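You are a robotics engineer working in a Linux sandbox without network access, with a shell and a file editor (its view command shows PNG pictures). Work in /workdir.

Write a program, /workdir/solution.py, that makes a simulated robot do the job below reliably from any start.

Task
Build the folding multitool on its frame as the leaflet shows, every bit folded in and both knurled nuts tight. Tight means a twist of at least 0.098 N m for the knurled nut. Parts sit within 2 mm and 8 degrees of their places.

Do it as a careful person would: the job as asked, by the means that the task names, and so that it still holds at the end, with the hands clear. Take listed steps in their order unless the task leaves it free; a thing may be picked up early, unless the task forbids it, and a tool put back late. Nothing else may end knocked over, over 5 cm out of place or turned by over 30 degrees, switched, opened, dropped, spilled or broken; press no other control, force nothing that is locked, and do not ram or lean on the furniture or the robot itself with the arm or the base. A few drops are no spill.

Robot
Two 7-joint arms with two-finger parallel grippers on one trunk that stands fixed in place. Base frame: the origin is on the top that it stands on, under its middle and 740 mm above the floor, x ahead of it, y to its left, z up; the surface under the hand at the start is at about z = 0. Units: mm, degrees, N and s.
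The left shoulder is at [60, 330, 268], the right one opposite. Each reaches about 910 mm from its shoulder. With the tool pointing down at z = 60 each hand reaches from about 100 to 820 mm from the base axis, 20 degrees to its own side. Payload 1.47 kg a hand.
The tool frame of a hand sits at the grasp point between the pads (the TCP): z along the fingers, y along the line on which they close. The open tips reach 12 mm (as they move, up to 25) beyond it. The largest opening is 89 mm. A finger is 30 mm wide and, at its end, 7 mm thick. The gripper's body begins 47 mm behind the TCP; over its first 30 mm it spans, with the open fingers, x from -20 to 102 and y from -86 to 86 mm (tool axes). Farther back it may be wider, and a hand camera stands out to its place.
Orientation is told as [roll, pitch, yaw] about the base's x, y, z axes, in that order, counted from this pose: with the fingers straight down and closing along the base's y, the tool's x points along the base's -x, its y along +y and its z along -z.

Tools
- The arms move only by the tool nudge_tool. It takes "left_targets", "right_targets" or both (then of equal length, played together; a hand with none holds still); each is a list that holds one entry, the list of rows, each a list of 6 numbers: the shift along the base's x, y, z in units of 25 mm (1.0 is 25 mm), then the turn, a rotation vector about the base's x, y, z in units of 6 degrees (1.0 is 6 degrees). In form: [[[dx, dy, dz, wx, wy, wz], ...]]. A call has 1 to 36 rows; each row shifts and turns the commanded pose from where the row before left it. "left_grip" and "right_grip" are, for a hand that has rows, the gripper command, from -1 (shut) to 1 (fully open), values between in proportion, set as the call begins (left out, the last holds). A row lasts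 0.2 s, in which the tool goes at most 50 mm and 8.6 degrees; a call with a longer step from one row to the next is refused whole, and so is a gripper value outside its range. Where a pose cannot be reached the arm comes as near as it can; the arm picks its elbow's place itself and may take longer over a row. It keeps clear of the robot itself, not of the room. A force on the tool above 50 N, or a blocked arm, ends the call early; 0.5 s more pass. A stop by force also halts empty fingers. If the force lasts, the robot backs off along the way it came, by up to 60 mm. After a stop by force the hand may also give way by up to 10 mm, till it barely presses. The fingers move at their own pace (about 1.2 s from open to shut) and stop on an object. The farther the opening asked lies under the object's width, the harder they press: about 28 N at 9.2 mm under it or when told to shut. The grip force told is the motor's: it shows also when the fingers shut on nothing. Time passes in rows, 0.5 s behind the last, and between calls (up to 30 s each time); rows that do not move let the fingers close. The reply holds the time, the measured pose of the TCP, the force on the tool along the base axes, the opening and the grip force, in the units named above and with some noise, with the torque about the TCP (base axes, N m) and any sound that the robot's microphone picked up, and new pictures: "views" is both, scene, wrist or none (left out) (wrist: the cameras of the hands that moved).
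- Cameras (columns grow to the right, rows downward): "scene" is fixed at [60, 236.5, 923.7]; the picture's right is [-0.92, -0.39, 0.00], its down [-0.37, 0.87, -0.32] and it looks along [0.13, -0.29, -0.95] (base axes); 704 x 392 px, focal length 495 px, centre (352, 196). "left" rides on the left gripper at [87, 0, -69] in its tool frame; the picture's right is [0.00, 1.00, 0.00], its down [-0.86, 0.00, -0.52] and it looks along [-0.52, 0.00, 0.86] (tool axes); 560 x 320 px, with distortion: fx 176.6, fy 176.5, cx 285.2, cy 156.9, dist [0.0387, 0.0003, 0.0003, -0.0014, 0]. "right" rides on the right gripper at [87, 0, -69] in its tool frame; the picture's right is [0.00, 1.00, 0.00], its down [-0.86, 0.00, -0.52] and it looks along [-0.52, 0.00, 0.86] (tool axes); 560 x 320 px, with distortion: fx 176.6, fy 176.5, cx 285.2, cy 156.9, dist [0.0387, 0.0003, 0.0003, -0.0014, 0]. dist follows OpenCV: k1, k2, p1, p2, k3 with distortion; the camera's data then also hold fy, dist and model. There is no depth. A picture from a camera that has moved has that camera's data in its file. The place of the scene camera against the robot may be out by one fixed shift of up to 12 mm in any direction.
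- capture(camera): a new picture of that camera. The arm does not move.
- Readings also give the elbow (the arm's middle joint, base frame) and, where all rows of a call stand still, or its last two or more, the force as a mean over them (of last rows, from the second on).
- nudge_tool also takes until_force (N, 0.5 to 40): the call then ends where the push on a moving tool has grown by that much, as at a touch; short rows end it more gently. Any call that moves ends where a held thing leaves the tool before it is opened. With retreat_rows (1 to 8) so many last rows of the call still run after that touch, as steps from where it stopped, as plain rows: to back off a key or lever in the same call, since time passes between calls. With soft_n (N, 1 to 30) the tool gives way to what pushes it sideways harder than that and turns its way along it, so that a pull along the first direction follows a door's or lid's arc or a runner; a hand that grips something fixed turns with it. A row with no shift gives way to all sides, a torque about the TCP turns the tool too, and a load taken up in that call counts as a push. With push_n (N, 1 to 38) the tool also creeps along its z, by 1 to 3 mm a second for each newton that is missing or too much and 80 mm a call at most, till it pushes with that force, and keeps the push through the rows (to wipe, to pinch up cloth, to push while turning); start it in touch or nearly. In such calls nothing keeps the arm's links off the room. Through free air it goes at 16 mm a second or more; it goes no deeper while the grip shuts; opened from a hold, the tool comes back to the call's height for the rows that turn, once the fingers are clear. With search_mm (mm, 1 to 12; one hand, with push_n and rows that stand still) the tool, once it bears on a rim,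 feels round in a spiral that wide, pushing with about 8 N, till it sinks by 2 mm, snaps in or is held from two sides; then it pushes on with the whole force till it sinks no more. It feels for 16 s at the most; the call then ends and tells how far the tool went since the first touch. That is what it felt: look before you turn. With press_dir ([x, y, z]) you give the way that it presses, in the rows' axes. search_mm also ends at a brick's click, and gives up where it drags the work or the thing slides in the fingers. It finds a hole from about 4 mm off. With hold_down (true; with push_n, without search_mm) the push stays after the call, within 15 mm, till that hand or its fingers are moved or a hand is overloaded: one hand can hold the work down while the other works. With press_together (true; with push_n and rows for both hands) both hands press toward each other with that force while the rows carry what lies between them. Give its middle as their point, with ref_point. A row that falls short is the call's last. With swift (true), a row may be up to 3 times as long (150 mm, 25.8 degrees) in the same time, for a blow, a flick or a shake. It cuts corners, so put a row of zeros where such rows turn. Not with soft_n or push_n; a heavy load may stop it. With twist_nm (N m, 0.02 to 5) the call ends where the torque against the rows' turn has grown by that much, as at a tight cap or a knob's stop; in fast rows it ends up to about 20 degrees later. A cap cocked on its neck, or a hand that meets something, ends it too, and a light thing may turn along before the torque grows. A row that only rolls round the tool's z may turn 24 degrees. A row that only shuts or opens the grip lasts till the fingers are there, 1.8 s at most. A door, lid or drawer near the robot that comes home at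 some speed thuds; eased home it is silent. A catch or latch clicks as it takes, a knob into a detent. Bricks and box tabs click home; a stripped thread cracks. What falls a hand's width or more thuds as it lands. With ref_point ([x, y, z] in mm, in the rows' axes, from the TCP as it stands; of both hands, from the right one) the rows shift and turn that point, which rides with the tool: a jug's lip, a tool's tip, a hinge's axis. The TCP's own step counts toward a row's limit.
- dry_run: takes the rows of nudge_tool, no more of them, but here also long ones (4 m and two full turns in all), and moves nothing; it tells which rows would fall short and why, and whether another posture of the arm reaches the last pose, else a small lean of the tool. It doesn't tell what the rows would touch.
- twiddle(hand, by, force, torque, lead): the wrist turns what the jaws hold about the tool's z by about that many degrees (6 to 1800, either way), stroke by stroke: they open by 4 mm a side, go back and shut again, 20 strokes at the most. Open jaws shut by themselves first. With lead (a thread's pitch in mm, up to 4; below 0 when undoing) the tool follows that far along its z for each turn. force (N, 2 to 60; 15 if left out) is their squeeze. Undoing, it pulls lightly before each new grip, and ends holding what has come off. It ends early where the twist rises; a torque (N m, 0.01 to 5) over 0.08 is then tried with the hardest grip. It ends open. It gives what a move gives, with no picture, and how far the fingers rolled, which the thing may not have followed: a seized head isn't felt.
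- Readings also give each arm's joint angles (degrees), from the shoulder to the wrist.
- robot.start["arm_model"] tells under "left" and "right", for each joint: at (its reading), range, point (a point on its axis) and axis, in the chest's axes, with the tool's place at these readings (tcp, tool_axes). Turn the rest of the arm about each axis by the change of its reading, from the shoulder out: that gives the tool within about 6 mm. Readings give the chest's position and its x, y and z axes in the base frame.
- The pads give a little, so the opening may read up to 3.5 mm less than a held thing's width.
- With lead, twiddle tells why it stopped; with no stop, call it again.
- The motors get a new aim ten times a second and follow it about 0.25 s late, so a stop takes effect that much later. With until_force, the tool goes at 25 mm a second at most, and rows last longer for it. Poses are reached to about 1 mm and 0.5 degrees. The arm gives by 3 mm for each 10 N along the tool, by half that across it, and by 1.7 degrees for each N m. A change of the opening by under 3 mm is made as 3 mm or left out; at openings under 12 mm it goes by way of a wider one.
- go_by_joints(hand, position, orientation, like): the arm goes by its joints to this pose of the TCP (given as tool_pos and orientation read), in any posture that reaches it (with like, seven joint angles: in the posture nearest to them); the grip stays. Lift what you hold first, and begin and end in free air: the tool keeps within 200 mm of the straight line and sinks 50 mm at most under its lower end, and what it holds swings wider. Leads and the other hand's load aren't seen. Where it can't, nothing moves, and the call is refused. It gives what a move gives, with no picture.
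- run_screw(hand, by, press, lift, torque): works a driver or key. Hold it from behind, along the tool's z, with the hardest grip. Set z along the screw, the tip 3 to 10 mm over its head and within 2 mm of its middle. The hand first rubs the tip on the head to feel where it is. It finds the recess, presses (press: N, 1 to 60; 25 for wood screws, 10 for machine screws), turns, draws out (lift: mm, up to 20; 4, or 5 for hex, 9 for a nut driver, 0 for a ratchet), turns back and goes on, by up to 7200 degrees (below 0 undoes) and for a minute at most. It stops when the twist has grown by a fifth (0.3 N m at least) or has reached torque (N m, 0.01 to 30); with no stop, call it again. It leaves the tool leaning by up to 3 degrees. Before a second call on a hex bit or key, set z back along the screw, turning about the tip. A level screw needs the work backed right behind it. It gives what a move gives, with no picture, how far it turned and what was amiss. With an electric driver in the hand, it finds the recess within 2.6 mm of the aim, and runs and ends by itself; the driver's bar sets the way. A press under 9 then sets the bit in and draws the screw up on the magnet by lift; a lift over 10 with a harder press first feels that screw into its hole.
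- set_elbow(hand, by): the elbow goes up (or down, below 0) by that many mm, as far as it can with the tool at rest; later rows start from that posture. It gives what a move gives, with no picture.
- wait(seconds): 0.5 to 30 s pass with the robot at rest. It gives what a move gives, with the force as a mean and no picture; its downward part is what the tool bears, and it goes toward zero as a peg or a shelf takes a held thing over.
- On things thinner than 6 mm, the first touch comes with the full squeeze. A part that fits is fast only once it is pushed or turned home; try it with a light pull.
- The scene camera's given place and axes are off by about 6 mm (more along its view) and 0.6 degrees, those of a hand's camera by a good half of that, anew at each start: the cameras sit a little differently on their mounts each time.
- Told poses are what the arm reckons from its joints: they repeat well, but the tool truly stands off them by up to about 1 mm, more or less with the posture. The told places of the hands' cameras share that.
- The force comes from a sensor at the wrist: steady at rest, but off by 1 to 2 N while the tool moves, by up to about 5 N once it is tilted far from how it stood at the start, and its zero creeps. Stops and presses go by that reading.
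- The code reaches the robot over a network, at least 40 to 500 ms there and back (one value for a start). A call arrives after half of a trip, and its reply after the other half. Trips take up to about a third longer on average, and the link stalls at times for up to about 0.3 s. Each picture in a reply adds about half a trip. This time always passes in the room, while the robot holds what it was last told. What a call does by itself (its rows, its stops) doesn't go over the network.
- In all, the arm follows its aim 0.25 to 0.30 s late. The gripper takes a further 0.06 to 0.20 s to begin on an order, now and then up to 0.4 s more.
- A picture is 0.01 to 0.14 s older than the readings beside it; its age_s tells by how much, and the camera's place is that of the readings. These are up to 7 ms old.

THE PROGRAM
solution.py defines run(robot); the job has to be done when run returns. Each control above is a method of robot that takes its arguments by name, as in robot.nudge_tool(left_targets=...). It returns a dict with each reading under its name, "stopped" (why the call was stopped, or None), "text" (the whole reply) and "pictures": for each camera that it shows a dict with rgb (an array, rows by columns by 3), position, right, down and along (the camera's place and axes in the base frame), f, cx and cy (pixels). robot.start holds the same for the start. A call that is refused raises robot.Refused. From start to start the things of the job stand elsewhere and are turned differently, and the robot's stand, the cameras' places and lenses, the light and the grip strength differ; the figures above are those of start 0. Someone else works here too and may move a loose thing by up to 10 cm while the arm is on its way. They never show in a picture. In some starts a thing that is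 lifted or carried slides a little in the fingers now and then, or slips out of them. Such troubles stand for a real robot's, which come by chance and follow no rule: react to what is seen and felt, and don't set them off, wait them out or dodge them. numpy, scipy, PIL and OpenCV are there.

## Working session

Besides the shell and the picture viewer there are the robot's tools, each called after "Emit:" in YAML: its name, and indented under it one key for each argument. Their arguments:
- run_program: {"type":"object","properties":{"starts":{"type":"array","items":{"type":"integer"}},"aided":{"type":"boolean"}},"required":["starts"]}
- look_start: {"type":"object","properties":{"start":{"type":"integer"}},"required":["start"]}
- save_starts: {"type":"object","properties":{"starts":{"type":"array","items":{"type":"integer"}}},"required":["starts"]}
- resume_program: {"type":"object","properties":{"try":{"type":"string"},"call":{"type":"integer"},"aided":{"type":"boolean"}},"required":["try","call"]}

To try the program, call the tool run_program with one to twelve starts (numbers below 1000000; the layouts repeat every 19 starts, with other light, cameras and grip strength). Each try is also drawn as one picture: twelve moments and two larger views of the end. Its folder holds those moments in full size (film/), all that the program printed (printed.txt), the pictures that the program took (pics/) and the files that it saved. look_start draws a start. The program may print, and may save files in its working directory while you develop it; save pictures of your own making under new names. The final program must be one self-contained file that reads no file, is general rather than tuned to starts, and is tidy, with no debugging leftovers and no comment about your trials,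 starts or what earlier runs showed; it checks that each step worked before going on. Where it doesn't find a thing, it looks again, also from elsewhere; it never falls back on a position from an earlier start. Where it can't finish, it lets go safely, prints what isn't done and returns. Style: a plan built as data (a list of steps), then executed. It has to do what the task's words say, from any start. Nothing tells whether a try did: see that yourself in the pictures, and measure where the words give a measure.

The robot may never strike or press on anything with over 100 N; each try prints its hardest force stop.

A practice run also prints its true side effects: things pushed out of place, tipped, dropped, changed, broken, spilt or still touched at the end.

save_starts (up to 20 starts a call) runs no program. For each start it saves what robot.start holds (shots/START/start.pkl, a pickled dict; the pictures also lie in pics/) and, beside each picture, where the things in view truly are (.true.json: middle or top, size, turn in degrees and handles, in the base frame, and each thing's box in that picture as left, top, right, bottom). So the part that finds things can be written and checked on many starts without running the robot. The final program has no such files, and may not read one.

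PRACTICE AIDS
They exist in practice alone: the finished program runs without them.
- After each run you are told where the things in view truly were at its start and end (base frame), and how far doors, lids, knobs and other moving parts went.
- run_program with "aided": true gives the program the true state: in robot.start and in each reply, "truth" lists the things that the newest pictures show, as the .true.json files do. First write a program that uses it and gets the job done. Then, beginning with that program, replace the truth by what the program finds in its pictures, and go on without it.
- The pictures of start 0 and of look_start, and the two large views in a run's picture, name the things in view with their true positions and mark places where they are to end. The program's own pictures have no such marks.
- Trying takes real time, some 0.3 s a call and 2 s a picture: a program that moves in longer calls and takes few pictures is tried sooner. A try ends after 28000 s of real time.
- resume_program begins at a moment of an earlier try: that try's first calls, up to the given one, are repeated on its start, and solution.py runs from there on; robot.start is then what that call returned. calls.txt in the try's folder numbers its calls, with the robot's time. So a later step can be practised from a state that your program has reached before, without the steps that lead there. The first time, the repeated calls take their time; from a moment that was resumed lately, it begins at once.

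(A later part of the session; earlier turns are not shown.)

Emit:
run_program:
  starts: [57,59,60,62,64,66,70,75]
  aided: true

```text
start 57: the program ran to its end; ended at 2233 s after 1094 calls; force stops 2, the hardest at 53 N; side effects: none; picture: runs/038_start57/film.png
truly, at the start (base frame, mm): blue hex bit middle [305.0, 214.0, 24.0], turned -90.0 degrees; green star bit middle [250.0, 113.0, 24.0], turned -90.0 degrees; red hex bit middle [195.0, 213.0, 24.0], turned -90.0 degrees; purple cross bit middle [360.0, 114.0, 24.0], turned -90.0 degrees; brass spacer middle [243.0, -115.0, 24.0], turned -90.0 degrees; orange hex bit middle [250.0, 213.0, 24.0], turned -90.0 degrees; brass spacer middle [243.0, -160.0, 24.0], turned -90.0 degrees; black side plate middle [355.0, -165.0, 23.0], turned -90.0 degrees; knurled nut middle [119.0, 100.0, 5.0], turned -78.0 degrees; knurled nut middle [406.0, -182.0, 14.0], turned -155.0 degrees; multitool leaflet middle [551.0, -18.0, 133.0], turned -92.0 degrees; multitool frame middle [260.0, -5.0, 45.0], turned -90.0 degrees; multitool job board middle [285.0, -5.0, 14.0], turned -90.0 degrees
truly, at the end (base frame, mm): blue hex bit middle [237.0, 44.0, 34.0], turned -159.0 degrees; brass spacer middle [258.0, 54.0, 49.0], turned -159.0 degrees; green star bit middle [217.0, 37.0, 32.0], turned 25.0 degrees; brass spacer middle [254.0, 54.0, 58.0], turned -159.0 degrees; red hex bit middle [233.0, 44.0, 44.0], turned -159.0 degrees; purple cross bit middle [213.0, 38.0, 41.0], turned 28.0 degrees; brass spacer middle [196.0, 27.0, 18.0], turned -155.0 degrees; orange hex bit middle [231.0, 40.0, 54.0], turned -149.0 degrees; brass spacer middle [192.0, 26.0, 28.0], turned -153.0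 degrees; black side plate middle [218.0, 40.0, 54.0], turned -157.0 degrees; knurled nut middle [349.0, -5.0, 14.0], turned -105.0 degrees; knurled nut middle [183.0, 27.0, 52.0], turned 84.0 degrees; multitool frame middle [223.0, 40.0, 43.0], turned -157.0 degrees; multitool leaflet middle [551.0, -18.0, 133.0], turned -92.0 degrees; multitool job board middle [285.0, -5.0, 14.0], turned -90.0 degrees
{'name': 'orange bit', 'angle': 8.0, 'late': True, 'folds': 0, 'checks': 0}
have every bit still folded in: a bit sticks out beside the plate
unscrew the right nut: the right arm was stopped: stopped in row 4 (right hand): the force on the tool passed its limit at 51 N (the readings are from after the stop); the commanded pose is now the measured one
lift the side plate off: the nut slipped out of the fingers
lift the side plate off: the plate does not come off the posts
lift the side plate off: the plate does not come off the posts
lift the side plate off: the plate does not come off the posts
lift the side plate off: the plate does not come off the posts
lift the side plate off: the plate does not come off the posts
lift the side plate off: the plate does not come off the posts
lift the side plate off: the plate does not come off the posts
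Not done: lift the side plate off; square the bits up; put the side plate on both posts; have every bit folded in under the plate; start a nut on the left post; tighten the left nut; start a nut on the right post; tighten the right nut; have every bit still folded in; take the hands away

start 59: the program ran to its end; ended at 1479 s after 935 calls; force stops 0; side effects: none; picture: runs/038_start59/film.png
truly, at the start (base frame, mm): blue hex bit middle [355.0, 263.0, 24.0], turned -90.0 degrees; brass spacer middle [245.0, -65.0, 24.0], turned -90.0 degrees; green star bit middle [300.0, 163.0, 24.0], turned -90.0 degrees; brass spacer middle [245.0, -110.0, 24.0], turned -90.0 degrees; red hex bit middle [245.0, 263.0, 24.0], turned -90.0 degrees; brass spacer middle [245.0, -155.0, 24.0], turned -90.0 degrees; purple cross bit middle [410.0, 163.0, 24.0], turned -90.0 degrees; brass spacer middle [293.0, -65.0, 24.0], turned -90.0 degrees; orange hex bit middle [300.0, 263.0, 24.0], turned -90.0 degrees; brass spacer middle [293.0, -110.0, 24.0], turned -90.0 degrees; black side plate middle [405.0, -115.0, 23.0], turned -90.0 degrees; knurled nut middle [461.0, 45.0, 14.0], turned -85.0 degrees; knurled nut middle [205.0, -31.0, 14.0], turned 86.0 degrees; multitool leaflet middle [597.0, 56.0, 133.0], turned -90.0 degrees; multitool frame middle [310.0, 45.0, 45.0], turned -90.0 degrees; multitool job board middle [335.0, 45.0, 14.0], turned -90.0 degrees
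truly, at the end (base frame, mm): blue hex bit middle [311.0, 55.0, 32.0], turned -86.0 degrees; green star bit middle [311.0, 34.0, 37.0], turned 88.0 degrees; orange hex bit middle [312.0, 55.0, 52.0], turned -86.0 degrees; black side plate middle [310.0, 45.0, 57.0], turned -90.0 degrees; knurled nut middle [310.0, 8.0, 64.0], turned -133.0 degrees; knurled nut middle [310.0, 82.0, 64.0], turned 78.0 degrees; multitool frame middle [310.0, 45.0, 45.0], turned -90.0 degrees; multitool job board middle [335.0, 45.0, 14.0], turned -90.0 degrees; multitool leaflet middle [597.0, 56.0, 133.0], turned -90.0 degrees
{'name': 'orange bit', 'angle': 28.0, 'late': False, 'folds': 0, 'checks': 0}
have every bit folded in under the plate: a bit sticks out beside the plate
square the bits up: a bit sticks out
square the bits up: a bit sticks out
The multitool is built, with every bit folded in and both nuts tight.

start 60: the program ran to its end; ended at 2374 s after 1150 calls; force stops 0; side effects: none; picture: runs/038_start60/film.png
truly, at the start (base frame, mm): blue hex bit middle [305.0, 264.0, 24.0], turned -90.0 degrees; brass spacer middle [195.0, -65.0, 24.0], turned -90.0 degrees; green star bit middle [250.0, 163.0, 24.0], turned -90.0 degrees; brass spacer middle [195.0, -110.0, 24.0], turned -90.0 degrees; red hex bit middle [195.0, 263.0, 24.0], turned -90.0 degrees; brass spacer middle [195.0, -155.0, 24.0], turned -90.0 degrees; purple cross bit middle [360.0, 164.0, 24.0], turned -90.0 degrees; brass spacer middle [243.0, -65.0, 24.0], turned -90.0 degrees; orange hex bit middle [250.0, 263.0, 24.0], turned -90.0 degrees; brass spacer middle [243.0, -110.0, 24.0], turned -90.0 degrees; black side plate middle [355.0, -115.0, 23.0], turned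 -90.0 degrees; knurled nut middle [218.0, 86.0, 14.0], turned 39.0 degrees; knurled nut middle [115.0, -81.0, 5.0], turned 18.0 degrees; multitool leaflet middle [543.0, 71.0, 133.0], turned -88.0 degrees; multitool frame middle [260.0, 45.0, 45.0], turned -90.0 degrees; multitool job board middle [285.0, 45.0, 14.0], turned -90.0 degrees
truly, at the end (base frame, mm): orange hex bit middle [258.0, 55.0, 50.0], turned -94.0 degrees; black side plate middle [189.0, 135.0, 11.0], turned -90.0 degrees; knurled nut middle [350.0, 46.0, 14.0], turned -46.0 degrees; multitool leaflet middle [543.0, 71.0, 133.0], turned -88.0 degrees; multitool frame middle [260.0, 45.0, 45.0], turned -89.0 degrees; multitool job board middle [285.0, 45.0, 14.0], turned -90.0 degrees
{'name': 'orange bit', 'angle': -8.0, 'late': True, 'folds': 0, 'checks': 0}
have every bit still folded in: a bit sticks out beside the plate
square the bits up: a bit sticks out
square the bits up: a bit sticks out
square the bits up: a bit sticks out
square the bits up: a bit sticks out
square the bits up: a bit sticks out
square the bits up: a bit sticks out
square the bits up: a bit sticks out
square the bits up: a bit sticks out
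Not done: square the bits up; put the side plate on both posts; have every bit folded in under the plate; start a nut on the left post; tighten the left nut; start a nut on the right post; tighten the right nut; have every bit still folded in; take the hands away

start 62: the program ran to its end; ended at 1360 s after 925 calls; force stops 0; side effects: none; picture: runs/038_start62/film.png
truly, at the start (base frame, mm): blue hex bit middle [355.0, 214.0, 24.0], turned -90.0 degrees; brass spacer middle [245.0, -115.0, 24.0], turned -90.0 degrees; green star bit middle [300.0, 114.0, 24.0], turned -90.0 degrees; brass spacer middle [245.0, -160.0, 24.0], turned -90.0 degrees; red hex bit middle [245.0, 214.0, 24.0], turned -90.0 degrees; brass spacer middle [245.0, -205.0, 24.0], turned -90.0 degrees; purple cross bit middle [410.0, 114.0, 24.0], turned -90.0 degrees; brass spacer middle [293.0, -115.0, 24.0], turned -90.0 degrees; orange hex bit middle [300.0, 214.0, 24.0], turned -90.0 degrees; brass spacer middle [293.0, -160.0, 24.0], turned -90.0 degrees; black side plate middle [405.0, -165.0, 23.0], turned -90.0 degrees; knurled nut middle [407.0, -216.0, 14.0], turned 17.0 degrees; knurled nut middle [201.0, 61.0, 14.0], turned -156.0 degrees; multitool leaflet middle [610.0, 29.0, 133.0], turned -89.0 degrees; multitool frame middle [310.0, -5.0, 45.0], turned -90.0 degrees; multitool job board middle [335.0, -5.0, 14.0], turned -90.0 degrees
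truly, at the end (base frame, mm): blue hex bit middle [310.0, 5.0, 32.0], turned -89.0 degrees; green star bit middle [310.0, -16.0, 37.0], turned 91.0 degrees; black side plate middle [310.0, -5.0, 57.0], turned -89.0 degrees; knurled nut middle [311.0, -42.0, 64.0], turned -15.0 degrees; knurled nut middle [310.0, 32.0, 64.0], turned -159.0 degrees; multitool frame middle [310.0, -5.0, 45.0], turned -89.0 degrees; multitool job board middle [335.0, -5.0, 14.0], turned -90.0 degrees
{'name': 'orange bit', 'angle': -11.0, 'late': False, 'folds': 0, 'checks': 0}
have every bit folded in under the plate: a bit sticks out beside the plate
square the bits up: a bit sticks out
The multitool is built, with every bit folded in and both nuts tight.

start 64: the program ran to its end; ended at 1783 s after 998 calls; force stops 2, the hardest at 54 N; side effects: none; picture: runs/038_start64/film.png
truly, at the start (base frame, mm): blue hex bit middle [305.0, 164.0, 24.0], turned -90.0 degrees; green star bit middle [250.0, 63.0, 24.0], turned -90.0 degrees; red hex bit middle [195.0, 163.0, 24.0], turned -90.0 degrees; purple cross bit middle [360.0, 64.0, 24.0], turned -90.0 degrees; brass spacer middle [243.0, -165.0, 24.0], turned -90.0 degrees; orange hex bit middle [250.0, 163.0, 24.0], turned -90.0 degrees; brass spacer middle [243.0, -210.0, 24.0], turned -90.0 degrees; black side plate middle [355.0, -215.0, 23.0], turned -90.0 degrees; knurled nut middle [389.0, -395.0, 5.0], turned 136.0 degrees; multitool leaflet middle [547.0, -36.0, 133.0], turned -88.0 degrees; multitool frame middle [260.0, -55.0, 45.0], turned -90.0 degrees; multitool job board middle [285.0, -55.0, 14.0], turned -90.0 degrees
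truly, at the end (base frame, mm): green star bit middle [249.0, -41.0, 40.0], turned -64.0 degrees; black side plate middle [254.0, -50.0, 60.0], turned 117.0 degrees; knurled nut middle [237.0, -17.0, 68.0], turned -28.0 degrees; multitool frame middle [254.0, -50.0, 49.0], turned 117.0 degrees; multitool job board middle [285.0, -55.0, 14.0], turned -90.0 degrees; multitool leaflet middle [547.0, -36.0, 133.0], turned -88.0 degrees
{'name': 'purple bit', 'angle': -11.0, 'late': True, 'folds': 0, 'checks': 0}
have every bit still folded in: a bit sticks out beside the plate
unscrew the left nut: the right arm was stopped: stopped in row 4 (right hand): the force on the tool passed its limit at 50 N (the readings are from after the stop); the commanded pose is now the measured one
unscrew the right nut: the nut slipped out of the fingers
lift the side plate off: the fingers meet something beside the plate
lift the side plate off: the fingers meet something beside the plate
lift the side plate off: the fingers meet something beside the plate
lift the side plate off: the fingers meet something beside the plate
lift the side plate off: the fingers meet something beside the plate
lift the side plate off: the fingers meet something beside the plate
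lift the side plate off: the fingers meet something beside the plate
lift the side plate off: the fingers meet something beside the plate
Not done: lift the side plate off; square the bits up; put the side plate on both posts; have every bit folded in under the plate; start a nut on the left post; tighten the left nut; start a nut on the right post; tighten the right nut; have every bit still folded in; take the hands away

start 66: the program ran to its end; ended at 1660 s after 899 calls; force stops 0; side effects: none; picture: runs/038_start66/film.png
truly, at the start (base frame, mm): blue hex bit middle [305.0, 163.0, 24.0], turned -90.0 degrees; brass spacer middle [195.0, -165.0, 24.0], turned -90.0 degrees; green star bit middle [250.0, 63.0, 24.0], turned -90.0 degrees; brass spacer middle [195.0, -210.0, 24.0], turned -90.0 degrees; red hex bit middle [195.0, 163.0, 24.0], turned -90.0 degrees; brass spacer middle [195.0, -255.0, 24.0], turned -90.0 degrees; purple cross bit middle [360.0, 63.0, 24.0], turned -90.0 degrees; brass spacer middle [243.0, -165.0, 24.0], turned -90.0 degrees; orange hex bit middle [250.0, 163.0, 24.0], turned -90.0 degrees; brass spacer middle [243.0, -210.0, 24.0], turned -90.0 degrees; black side plate middle [355.0, -215.0, 23.0], turned -90.0 degrees; knurled nut middle [118.0, -175.0, 5.0], turned -43.0 degrees; knurled nut middle [8.0, -117.0, 5.0], turned 162.0 degrees; multitool leaflet middle [545.0, -35.0, 133.0], turned -89.0 degrees; multitool frame middle [260.0, -55.0, 45.0], turned -90.0 degrees; multitool job board middle [285.0, -55.0, 14.0], turned -90.0 degrees
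truly, at the end (base frame, mm): blue hex bit middle [261.0, -44.0, 32.0], turned -86.0 degrees; black side plate middle [260.0, -55.0, 57.0], turned -90.0 degrees; knurled nut middle [260.0, -18.0, 64.0], turned -45.0 degrees; knurled nut middle [261.0, -92.0, 64.0], turned -172.0 degrees; multitool frame middle [260.0, -55.0, 45.0], turned -89.0 degrees; multitool job board middle [285.0, -55.0, 14.0], turned -90.0 degrees; multitool leaflet middle [545.0, -35.0, 133.0], turned -89.0 degrees
{'name': 'orange bit', 'angle': -9.0, 'late': True, 'folds': 0, 'checks': 0}
put the side plate on both posts: the plate slipped out of the fingers
start a nut on the left post: the nut slipped out of the fingers
The multitool is built, with every bit folded in and both nuts tight.

start 70: the program ran to its end; ended at 1907 s after 1093 calls; force stops 0; side effects: tool frame tipped; picture: runs/038_start70/film.png
truly, at the start (base frame, mm): blue hex bit middle [355.0, 314.0, 24.0], turned -90.0 degrees; brass spacer middle [245.0, -15.0, 24.0], turned -90.0 degrees; green star bit middle [300.0, 214.0, 24.0], turned -90.0 degrees; brass spacer middle [245.0, -60.0, 24.0], turned -90.0 degrees; red hex bit middle [245.0, 313.0, 24.0], turned -90.0 degrees; brass spacer middle [245.0, -105.0, 24.0], turned -90.0 degrees; purple cross bit middle [410.0, 214.0, 24.0], turned -90.0 degrees; brass spacer middle [293.0, -15.0, 24.0], turned -90.0 degrees; orange hex bit middle [300.0, 314.0, 24.0], turned -90.0 degrees; brass spacer middle [293.0, -60.0, 24.0], turned -90.0 degrees; black side plate middle [405.0, -65.0, 23.0], turned -90.0 degrees; knurled nut middle [442.0, -145.0, 14.0], turned -52.0 degrees; knurled nut middle [168.0, -220.0, 5.0], turned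 -157.0 degrees; multitool frame middle [310.0, 95.0, 45.0], turned -90.0 degrees; multitool job board middle [335.0, 95.0, 14.0], turned -90.0 degrees; multitool leaflet middle [599.0, 99.0, 133.0], turned -89.0 degrees
truly, at the end (base frame, mm): purple cross bit middle [365.0, 71.0, 27.0], turned 151.0 degrees; orange hex bit middle [343.0, 76.0, 28.0], turned -30.0 degrees; black side plate middle [351.0, 67.0, 31.0], turned -29.0 degrees; knurled nut middle [316.0, 77.0, 41.0], turned -33.0 degrees; knurled nut middle [379.0, 43.0, 22.0], turned -179.0 degrees; multitool job board middle [335.0, 95.0, 14.0], turned -90.0 degrees; multitool leaflet middle [599.0, 99.0, 133.0], turned -89.0 degrees
{'name': 'orange bit', 'angle': -8.0, 'late': True, 'folds': 0, 'checks': 0}
have every bit still folded in: a bit sticks out beside the plate
unscrew the left nut: the nut does not come off
unscrew the left nut: the nut slipped out of the fingers
unscrew the right nut: the nut slipped out of the fingers
lift the side plate off: the plate does not come off the posts
lift the side plate off: the plate does not come off the posts
lift the side plate off: the plate does not come off the posts
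lift the side plate off: the plate does not come off the posts
lift the side plate off: the plate does not come off the posts
lift the side plate off: the plate does not come off the posts
lift the side plate off: the plate does not come off the posts
lift the side plate off: the plate does not come off the posts
Not done: lift the side plate off; square the bits up; put the side plate on both posts; have every bit folded in under the plate; start a nut on the left post; tighten the left nut; start a nut on the right post; tighten the right nut; have every bit still folded in; take the hands away

start 75: the program ran to its end; ended at 1816 s after 1111 calls; force stops 0; side effects: tool frame tipped; picture: runs/038_start75/film.png
truly, at the start (base frame, mm): blue hex bit middle [305.0, 163.0, 24.0], turned -90.0 degrees; green star bit middle [250.0, 63.0, 24.0], turned -90.0 degrees; red hex bit middle [195.0, 163.0, 24.0], turned -90.0 degrees; purple cross bit middle [360.0, 63.0, 24.0], turned -90.0 degrees; brass spacer middle [243.0, -165.0, 24.0], turned -90.0 degrees; orange hex bit middle [250.0, 163.0, 24.0], turned -90.0 degrees; brass spacer middle [243.0, -210.0, 24.0], turned -90.0 degrees; black side plate middle [355.0, -215.0, 23.0], turned -90.0 degrees; knurled nut middle [196.0, -79.0, 14.0], turned 62.0 degrees; knurled nut middle [392.0, -248.0, 14.0], turned -64.0 degrees; multitool leaflet middle [553.0, -76.0, 133.0], turned -93.0 degrees; multitool frame middle [260.0, -55.0, 45.0], turned -90.0 degrees; multitool job board middle [285.0, -55.0, 14.0], turned -90.0 degrees
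truly, at the end (base frame, mm): blue hex bit middle [230.0, -24.0, 34.0], turned -102.0 degrees; brass spacer middle [232.0, 3.0, 32.0], turned -102.0 degrees; green star bit middle [222.0, -43.0, 30.0], turned 77.0 degrees; brass spacer middle [223.0, 5.0, 27.0], turned -106.0 degrees; red hex bit middle [222.0, -22.0, 27.0], turned -101.0 degrees; purple cross bit middle [213.0, -41.0, 25.0], turned 77.0 degrees; orange hex bit middle [211.0, -19.0, 28.0], turned -108.0 degrees; black side plate middle [207.0, -29.0, 21.0], turned -102.0 degrees; knurled nut middle [206.0, 9.0, 17.0], turned -52.0 degrees; knurled nut middle [193.0, -63.0, 17.0], turned -95.0 degrees; multitool leaflet middle [553.0, -76.0, 133.0], turned -93.0 degrees; multitool job board middle [285.0, -55.0, 14.0], turned -90.0 degrees; multitool frame middle [217.0, -31.0, 27.0], turned -102.0 degrees
{'name': 'orange bit', 'angle': 9.0, 'late': True, 'folds': 0, 'checks': 0}
have every bit still folded in: a bit sticks out beside the plate
unscrew the left nut: the nut does not come off
unscrew the left nut: the nut slipped out of the fingers
unscrew the right nut: the nut slipped out of the fingers
lift the side plate off: the plate does not come off the posts
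lift the side plate off: the plate does not come off the posts
lift the side plate off: the plate does not come off the posts
lift the side plate off: the plate does not come off the posts
lift the side plate off: the plate does not come off the posts
lift the side plate off: the plate does not come off the posts
lift the side plate off: the plate does not come off the posts
lift the side plate off: the plate does not come off the posts
Not done: lift the side plate off; square the bits up; put the side plate on both posts; have every bit folded in under the plate; start a nut on the left post; tighten the left nut; start a nut on the right post; tighten the right nut; have every bit still folded in; take the hands away
```

```bash
cd /workdir; grep -h -E "^(PROT|SABO)" runs/038_*/log.txt | cut -c1-110; for s in 64 75; do echo "=== $s"; awk '/^== unscrew/{f=1} f' runs/038_start$s/log.txt | sed 's/ E \[.* J \[[^]]*\]//' | sed -n 12,40p | cut -c1-170; done; echo; awk '/^== lift_plate/{f=1} f' runs/038_start60/log.txt | grep -E " g [0-9.]+ 2[0-9]\.|^==|^TROU" | sed 's/ E \[.* J \[[^]]*\]//' | tail -12 | cut -c1-150
```

```text
SABOTAGE {'name': 'orange bit', 'angle': 8.0, 'late': True, 'folds': 0, 'checks': 0}
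PROT 3.99 -1 64 b-1 g0 r-1 p1 o11
PROT 4.45 -1 65 b-1 g0 r-1 p1 o11
PROT 4.51 -1 72 b0 g1 r0 p3 o12
PROT 4.50 -1 73 b0 g1 r0 p3 o12
SABOTAGE {'name': 'orange bit', 'angle': 28.0, 'late': False, 'folds': 0, 'checks': 0}
PROT 2.44 -1 64 b0 g1 r0 p-1 o27
PROT 3.40 -1 65 b0 g1 r0 p-1 o27
PROT 0.28 -1 78 b2 g0 r0 p0 o0
PROT 0.33 1 79 b2 g0 r0 p0 o0
PROT 0.34 -1 86 b4 g-2 r3 p-2 o4
PROT 0.47 1 87 b4 g-2 r3 p-2 o4
SABOTAGE {'name': 'orange bit', 'angle': -8.0, 'late': True, 'folds': 0, 'checks': 0}
PROT 0.68 -1 67 b-1 g0 r0 p1 o-16
PROT 1.71 1 68 b-1 g0 r0 p1 o-16
PROT 1.69 1 69 b-1 g0 r0 p1 o-16
PROT 0.85 -1 76 b0 g1 r-1 p1 o-16
PROT 1.62 1 77 b0 g1 r-1 p1 o-16
PROT 1.92 1 78 b0 g1 r-1 p1 o-16
SABOTAGE {'name': 'orange bit', 'angle': -11.0, 'late': False, 'folds': 0, 'checks': 0}
PROT 0.26 -1 64 b0 g0 r0 p-2 o-14
PROT 2.23 1 65 b0 g0 r0 p-2 o-14
PROT 1.76 1 66 b0 g0 r0 p-2 o-14
PROT 0.31 -1 77 b0 g0 r0 p0 o0
PROT 0.46 1 78 b0 g0 r0 p0 o0
PROT 0.53 -1 85 b1 g1 r1 p1 o0
PROT 0.32 1 86 b1 g1 r1 p1 o0
SABOTAGE {'name': 'purple bit', 'angle': -11.0, 'late': True, 'folds': 0, 'checks': 0}
PROT 6.96 -1 65 b-1 g-1 r-3 p-15 o0
PROT 2.15 -1 66 b-1 g-1 r-3 p-15 o0
PROT 1.97 -1 73 b0 g-1 r-2 p-16 o0
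PROT 1.91 -1 74 b0 g-1 r-2 p-16 o0
SABOTAGE {'name': 'orange bit', 'angle': -9.0, 'late': True, 'folds': 0, 'checks': 0}
PROT 0.44 -1 71 b0 g1 r0 p1 o-8
PROT 2.10 1 72 b0 g1 r0 p1 o-8
PROT 2.19 1 73 b0 g1 r0 p1 o-8
PROT 0.32 -1 88 b4 g-4 r3 p-3 o-4
PROT 0.27 1 89 b4 g-4 r3 p-3 o-4
SABOTAGE {'name': 'orange bit', 'angle': -8.0, 'late': True, 'folds': 0, 'checks': 0}
PROT 0.86 -1 65 b0 g-2 r0 p-2 o-12
PROT 2.55 1 66 b0 g-2 r0 p-2 o-12
PROT 2.08 1 67 b0 g-2 r0 p-2 o-12
PROT 0.59 -1 74 b1 g-1 r1 p-1 o-11
PROT 2.36 1 75 b1 g-1 r1 p-1 o-11
PROT 2.94 1 76 b1 g-1 r1 p-1 o-11
SABOTAGE {'name': 'orange bit', 'angle': 9.0, 'late': True, 'folds': 0, 'checks': 0}
PROT 1.86 -1 65 b1 g1 r-1 p1 o12
PROT 1.82 -1 66 b1 g1 r-1 p1 o12
PROT 2.06 -1 73 b1 g1 r-1 p2 o13
PROT 2.10 -1 74 b1 g1 r-1 p2 o13
=== 64
    r t1492 [259.4 -18.1  72.9] -90.1 [0.2 0.2] F [-0.5, -0.8, -0.4] M [0.08, -0.11, 0.02] g 26.0 0.1 
    r t1495 [259.9 -18.2  59.8] -90.1 [0.2 0.2] F [-0.6, -0.6, -0.3] M [0.05, -0.12, 0.01] g 26.0 0.1 
    r t1497 [259.9 -18.2  59.8] -90.1 [0.2 0.2] F [-0.5, -0.8, -0.4] M [0.08, -0.1, 0.02] g 26.0 0.0 
    r t1505 [259.3 -18.6  64.1] 29.4 [ 0.4 -0. ] F [-0.7, -0.8, -1.9] M [0.14, -0.12, 0.01] g 15.2 21.5 it has come off its thread and is still held fingers rolled: -120.
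    r t1507 [260.1 -17.8  70.8] 29.4 [0.4 0. ] F [-0.7, -0.9, -2.0] M [0.15, -0.14, 0.01] g 15.2 22.2 
    r t1508 [259.9 -18.   77.8] 29.4 [0.4 0. ] F [-0.6, -0.6, -2.1] M [0.11, -0.12, 0.01] g 15.2 21.7 
    r t1512 [301.8 -35.8  77.8] -26.1 [ 0.1 -0.2] F [-0.8, -0.7, -2.0] M [0.09, -0.18, 0.02] g 15.2 22.0 
    r t1515 [350.1 -56.3  76.9] -90.1 [-0.2  0. ] F [-0.7, -0.7, -2.1] M [0.05, -0.19, 0.02] g 15.2 21.9 
    r t1516 [354.3 -54.2  46.5] -90.2 [0.4 0.4] F [-1.8, -1.5, 1.7] M [0.02, 0.02, 0.04] g 15.9 21.8 stopped in row 4 (right hand): the force on the tool passed its limit
TROUBLE the right arm was stopped: stopped in row 4 (right hand): the force on the tool passed its limit at 50 N (the readings are from after the stop); the commanded pos
== recover the right arm was stopped: stopped in row 4 (right hand): the force on the tool passed its limit at 50 N (the readings are from after the stop); the commanded 
    r t1518 [355.3 -54.5  51.9] -90.3 [0.5 0.2] F [-0.6, -0.7, -1.2] M [0.09, -0.09, 0.0] g 15.6 22.3 
    r t1520 [355.2 -54.9  77.5] -90.3 [0.4 0.1] F [-0.5, -0.7, -2.2] M [0.05, -0.16, 0.01] g 15.2 21.9 
    r t1523 [349.3 -85.6  77.8] -135.3 [-0.4 -0.1] F [-0.7, -0.6, -2.1] M [0.01, -0.16, 0.01] g 15.2 21.6 
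    r t1525 [352.5 -82.2  42.3] -135.0 [1.  0.3] F [-1.8, -1.9, 2.6] M [0.07, 0.0, 0.03] g 15.2 21.5 stopped in row 4 (right hand): the force on the tool passed its limit
TROUBLE the right arm was stopped: stopped in row 4 (right hand): the force on the tool passed its limit at 54 N (the readings are from after the stop); the commanded pos
== unscrew 1
== unscrew -1
    r t1528 [260.1 -91.9  77.1] -135.1 [-0.2 -0.1] F [-0.7, -0.7, -2.2] M [0.0, -0.17, 0.01] g 15.2 22.1 
    r t1530 [260.6 -91.7  76. ] -135.2 [-0.2 -0.1] F [-0.7, -0.7, -2.2] M [0.01, -0.15, 0.01] g 15.2 21.8 
    r t1532 [260.5 -91.7  72.6] -135.2 [-0.2 -0.1] F [-0.8, -0.8, -2.1] M [0.04, -0.17, 0.02] g 15.2 21.6 
    r t1534 [260.4 -91.5  66.3] -135.2 [-0.1 -0.1] F [-0.7, -0.7, -2.0] M [0.02, -0.16, 0.01] g 15.2 21.7 
    r t1536 [261.1 -91.1  72.6] -135.2 [-0.1 -0.1] F [-0.8, -0.6, -2.1] M [0.0, -0.18, 0.01] g 15.2 21.6 
    r t1537 [260.6 -91.8  78.1] -135.2 [-0.1 -0.1] F [-0.8, -0.6, -2.2] M [0.0, -0.17, 0.02] g 15.2 21.9 
FELT 66.30015352702368
TROUBLE the nut slipped out of the fingers
== recover the nut slipped out of the fingers
    r t1539 [260.5 -91.8  83.3] -135.2 [-0.1 -0.1] F [-0.8, -0.7, -2.3] M [0.01, -0.17, 0.02] g 15.2 21.3 
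    r t1540 [260.4 -91.8  83.2] -135.2 [-0.2 -0.1] F [-0.8, -0.7, -2.2] M [0.01, -0.18, 0.02] g 15.2 22.2 
=== 75
    r t1371 [260.3 -18.3  60.5] -89.8 [-0.3  0.3] F [1.7, -0.7, -1.2] M [0.09, 0.23, -0.02] g 26.0 0.1 
    r t1372 [260.3 -18.2  60.5] -89.8 [ 0.1 -0.1] F [1.7, -0.8, -1.1] M [0.11, 0.22, -0.02] g 26.0 0.0 
    r t1411 [260.5 -17.2  65.6] -90.1 [-0.2 -0.2] F [1.8, -0.5, -1.5] M [0.06, 0.24, -0.03] g 24.5 0.1  fingers rolled: -360.0
    r t1412 [260.5 -17.8  61.2] -90.1 [-0.2 -0.2] F [2.0, -0.5, -1.4] M [0.05, 0.27, -0.03] g 24.5 0.1 
    r t1449 [261.5 -17.4  69.7] -89.9 [ 0.4 -0.7] F [2.0, -0.3, -1.2] M [0.03, 0.28, -0.03] g 24.5 0.0  fingers rolled: -360.0
    r t1450 [260.8 -17.3  61.8] -89.9 [-0.2 -0. ] F [2.2, -0.5, -0.9] M [0.06, 0.3, -0.03] g 24.5 0.1 
    r t1487 [260.5 -15.9  64.6] -90.2 [-0.1 -0.3] F [1.5, 0.1, -1.0] M [-0.04, 0.21, -0.03] g 24.5 0.1  fingers rolled: -360.0
    r t1488 [260.5 -15.7  62.1] -90.2 [-0.1 -0.3] F [1.6, 0.0, -1.0] M [-0.02, 0.22, -0.03] g 24.5 0.2 
    r t1511 [260.5 -14.5  61.7] -149.8 [0.1 0.4] F [1.9, 0.0, -1.3] M [-0.02, 0.27, -0.03] g 0.0 18.1 the grip shut on nothing fingers rolled: -120.0
    r t1512 [260.7 -16.   63. ] -149.8 [-0.2 -0. ] F [1.8, -0.2, -1.3] M [0.0, 0.26, -0.03] g 0.0 18.3 
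    r t1514 [260.6 -16.   62.9] -149.8 [-0.2 -0. ] F [2.0, 0.0, -1.5] M [-0.03, 0.27, -0.04] g 0.0 18.7 the jaws are shut, and hold nothing fingers rolled: 0.0
    r t1515 [260.4 -15.5  64.7] -149.9 [0.3 0.1] F [1.9, -0.2, -1.3] M [0.01, 0.27, -0.03] g 0.0 18.0 
    r t1517 [260.4 -15.5  64.7] -149.9 [0.2 0. ] F [1.9, -0.1, -1.3] M [0.0, 0.27, -0.03] g 0.0 17.4 the jaws are shut, and hold nothing fingers rolled: 0.0
    r t1518 [260.4 -15.6  64.7] -149.9 [0.2 0. ] F [2.0, -0.2, -1.3] M [0.01, 0.27, -0.03] g 0.0 17.7 
    r t1520 [260.4 -15.5  64.7] -149.9 [0.2 0. ] F [1.9, 0.0, -1.2] M [-0.02, 0.26, -0.03] g 0.0 17.8 the jaws are shut, and hold nothing fingers rolled: 0.0
    r t1522 [260.6 -15.3  65.5] -149.9 [-0.1 -0.3] F [2.1, 0.0, -1.3] M [-0.01, 0.29, -0.03] g 0.0 17.8 
    r t1524 [260.6 -15.3  65.5] -149.9 [-0.1 -0.3] F [2.1, 0.2, -1.3] M [-0.04, 0.28, -0.03] g 0.0 18.0 the jaws are shut, and hold nothing fingers rolled: 0.0
    r t1525 [260.8 -16.2  65.6] -149.9 [-0.   0.4] F [1.9, 0.0, -1.4] M [-0.02, 0.27, -0.03] g 0.0 17.9 
    r t1527 [260.7 -16.3  65.6] -149.9 [-0.1  0.4] F [2.0, 0.0, -1.4] M [-0.03, 0.28, -0.04] g 0.0 18.3 the jaws are shut, and hold nothing fingers rolled: 0.0
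TROUBLE the nut does not come off
== recover the nut does not come off
    r t1528 [260.6 -16.4  66.8] -149.9 [-0.1  0.4] F [2.0, 0.2, -1.6] M [-0.06, 0.28, -0.04] g 0.0 17.7 
    r t1529 [260.6 -16.4  66.7] -149.9 [-0.1  0.4] F [1.8, 0.0, -1.4] M [-0.03, 0.24, -0.03] g 8.0 0.2 
    r t1530 [260.6 -16.3  73. ] -149.9 [-0.1  0.3] F [1.7, 0.0, -1.3] M [-0.03, 0.24, -0.04] g 8.0 0.0 
    r t1532 [260.4 -16.3  75.8] -149.9 [-0.1  0.4] F [1.8, -0.2, -1.3] M [0.01, 0.25, -0.04] g 8.0 0.0 
== unscrew 1
    r t1533 [260.4 -15.   75.9] -149.9 [-0.1 -0.3] F [1.9, 0.1, -1.2] M [-0.04, 0.25, -0.03] g 0.0 17.9 
    r t1534 [260.5 -15.1  76. ] -149.9 [-0.2 -0.3] F [2.1, 0.3, -1.1] M [-0.06, 0.28, -0.04] g 0.0 18.2 
    r t1536 [260.9 -15.9  72.4] -149.9 [-0.2 -0.2] F [1.9, 0.1, -1.2] M [-0.03, 0.26, -0.03] g 0.0 18.4 

TROUBLE a bit sticks out
== recover a bit sticks out
== fold_in
    r t2334 [259.8  44.9  32. ] -89.7 [ 0.  -0.2] F [-0.6, 1.2, 0.9] M [-0.01, -0.11, -0.27] g 8.1 28.1 
TROUBLE a bit sticks out
== recover a bit sticks out
== fold_in
    r t2360 [259.7  44.7  32.1] -89.9 [-0.3 -0.1] F [-0.6, 0.5, 1.1] M [-0.02, -0.05, -0.23] g 8.1 28.3 
TROUBLE a bit sticks out
== recover a bit sticks out
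== get_ready
== withdraw
```

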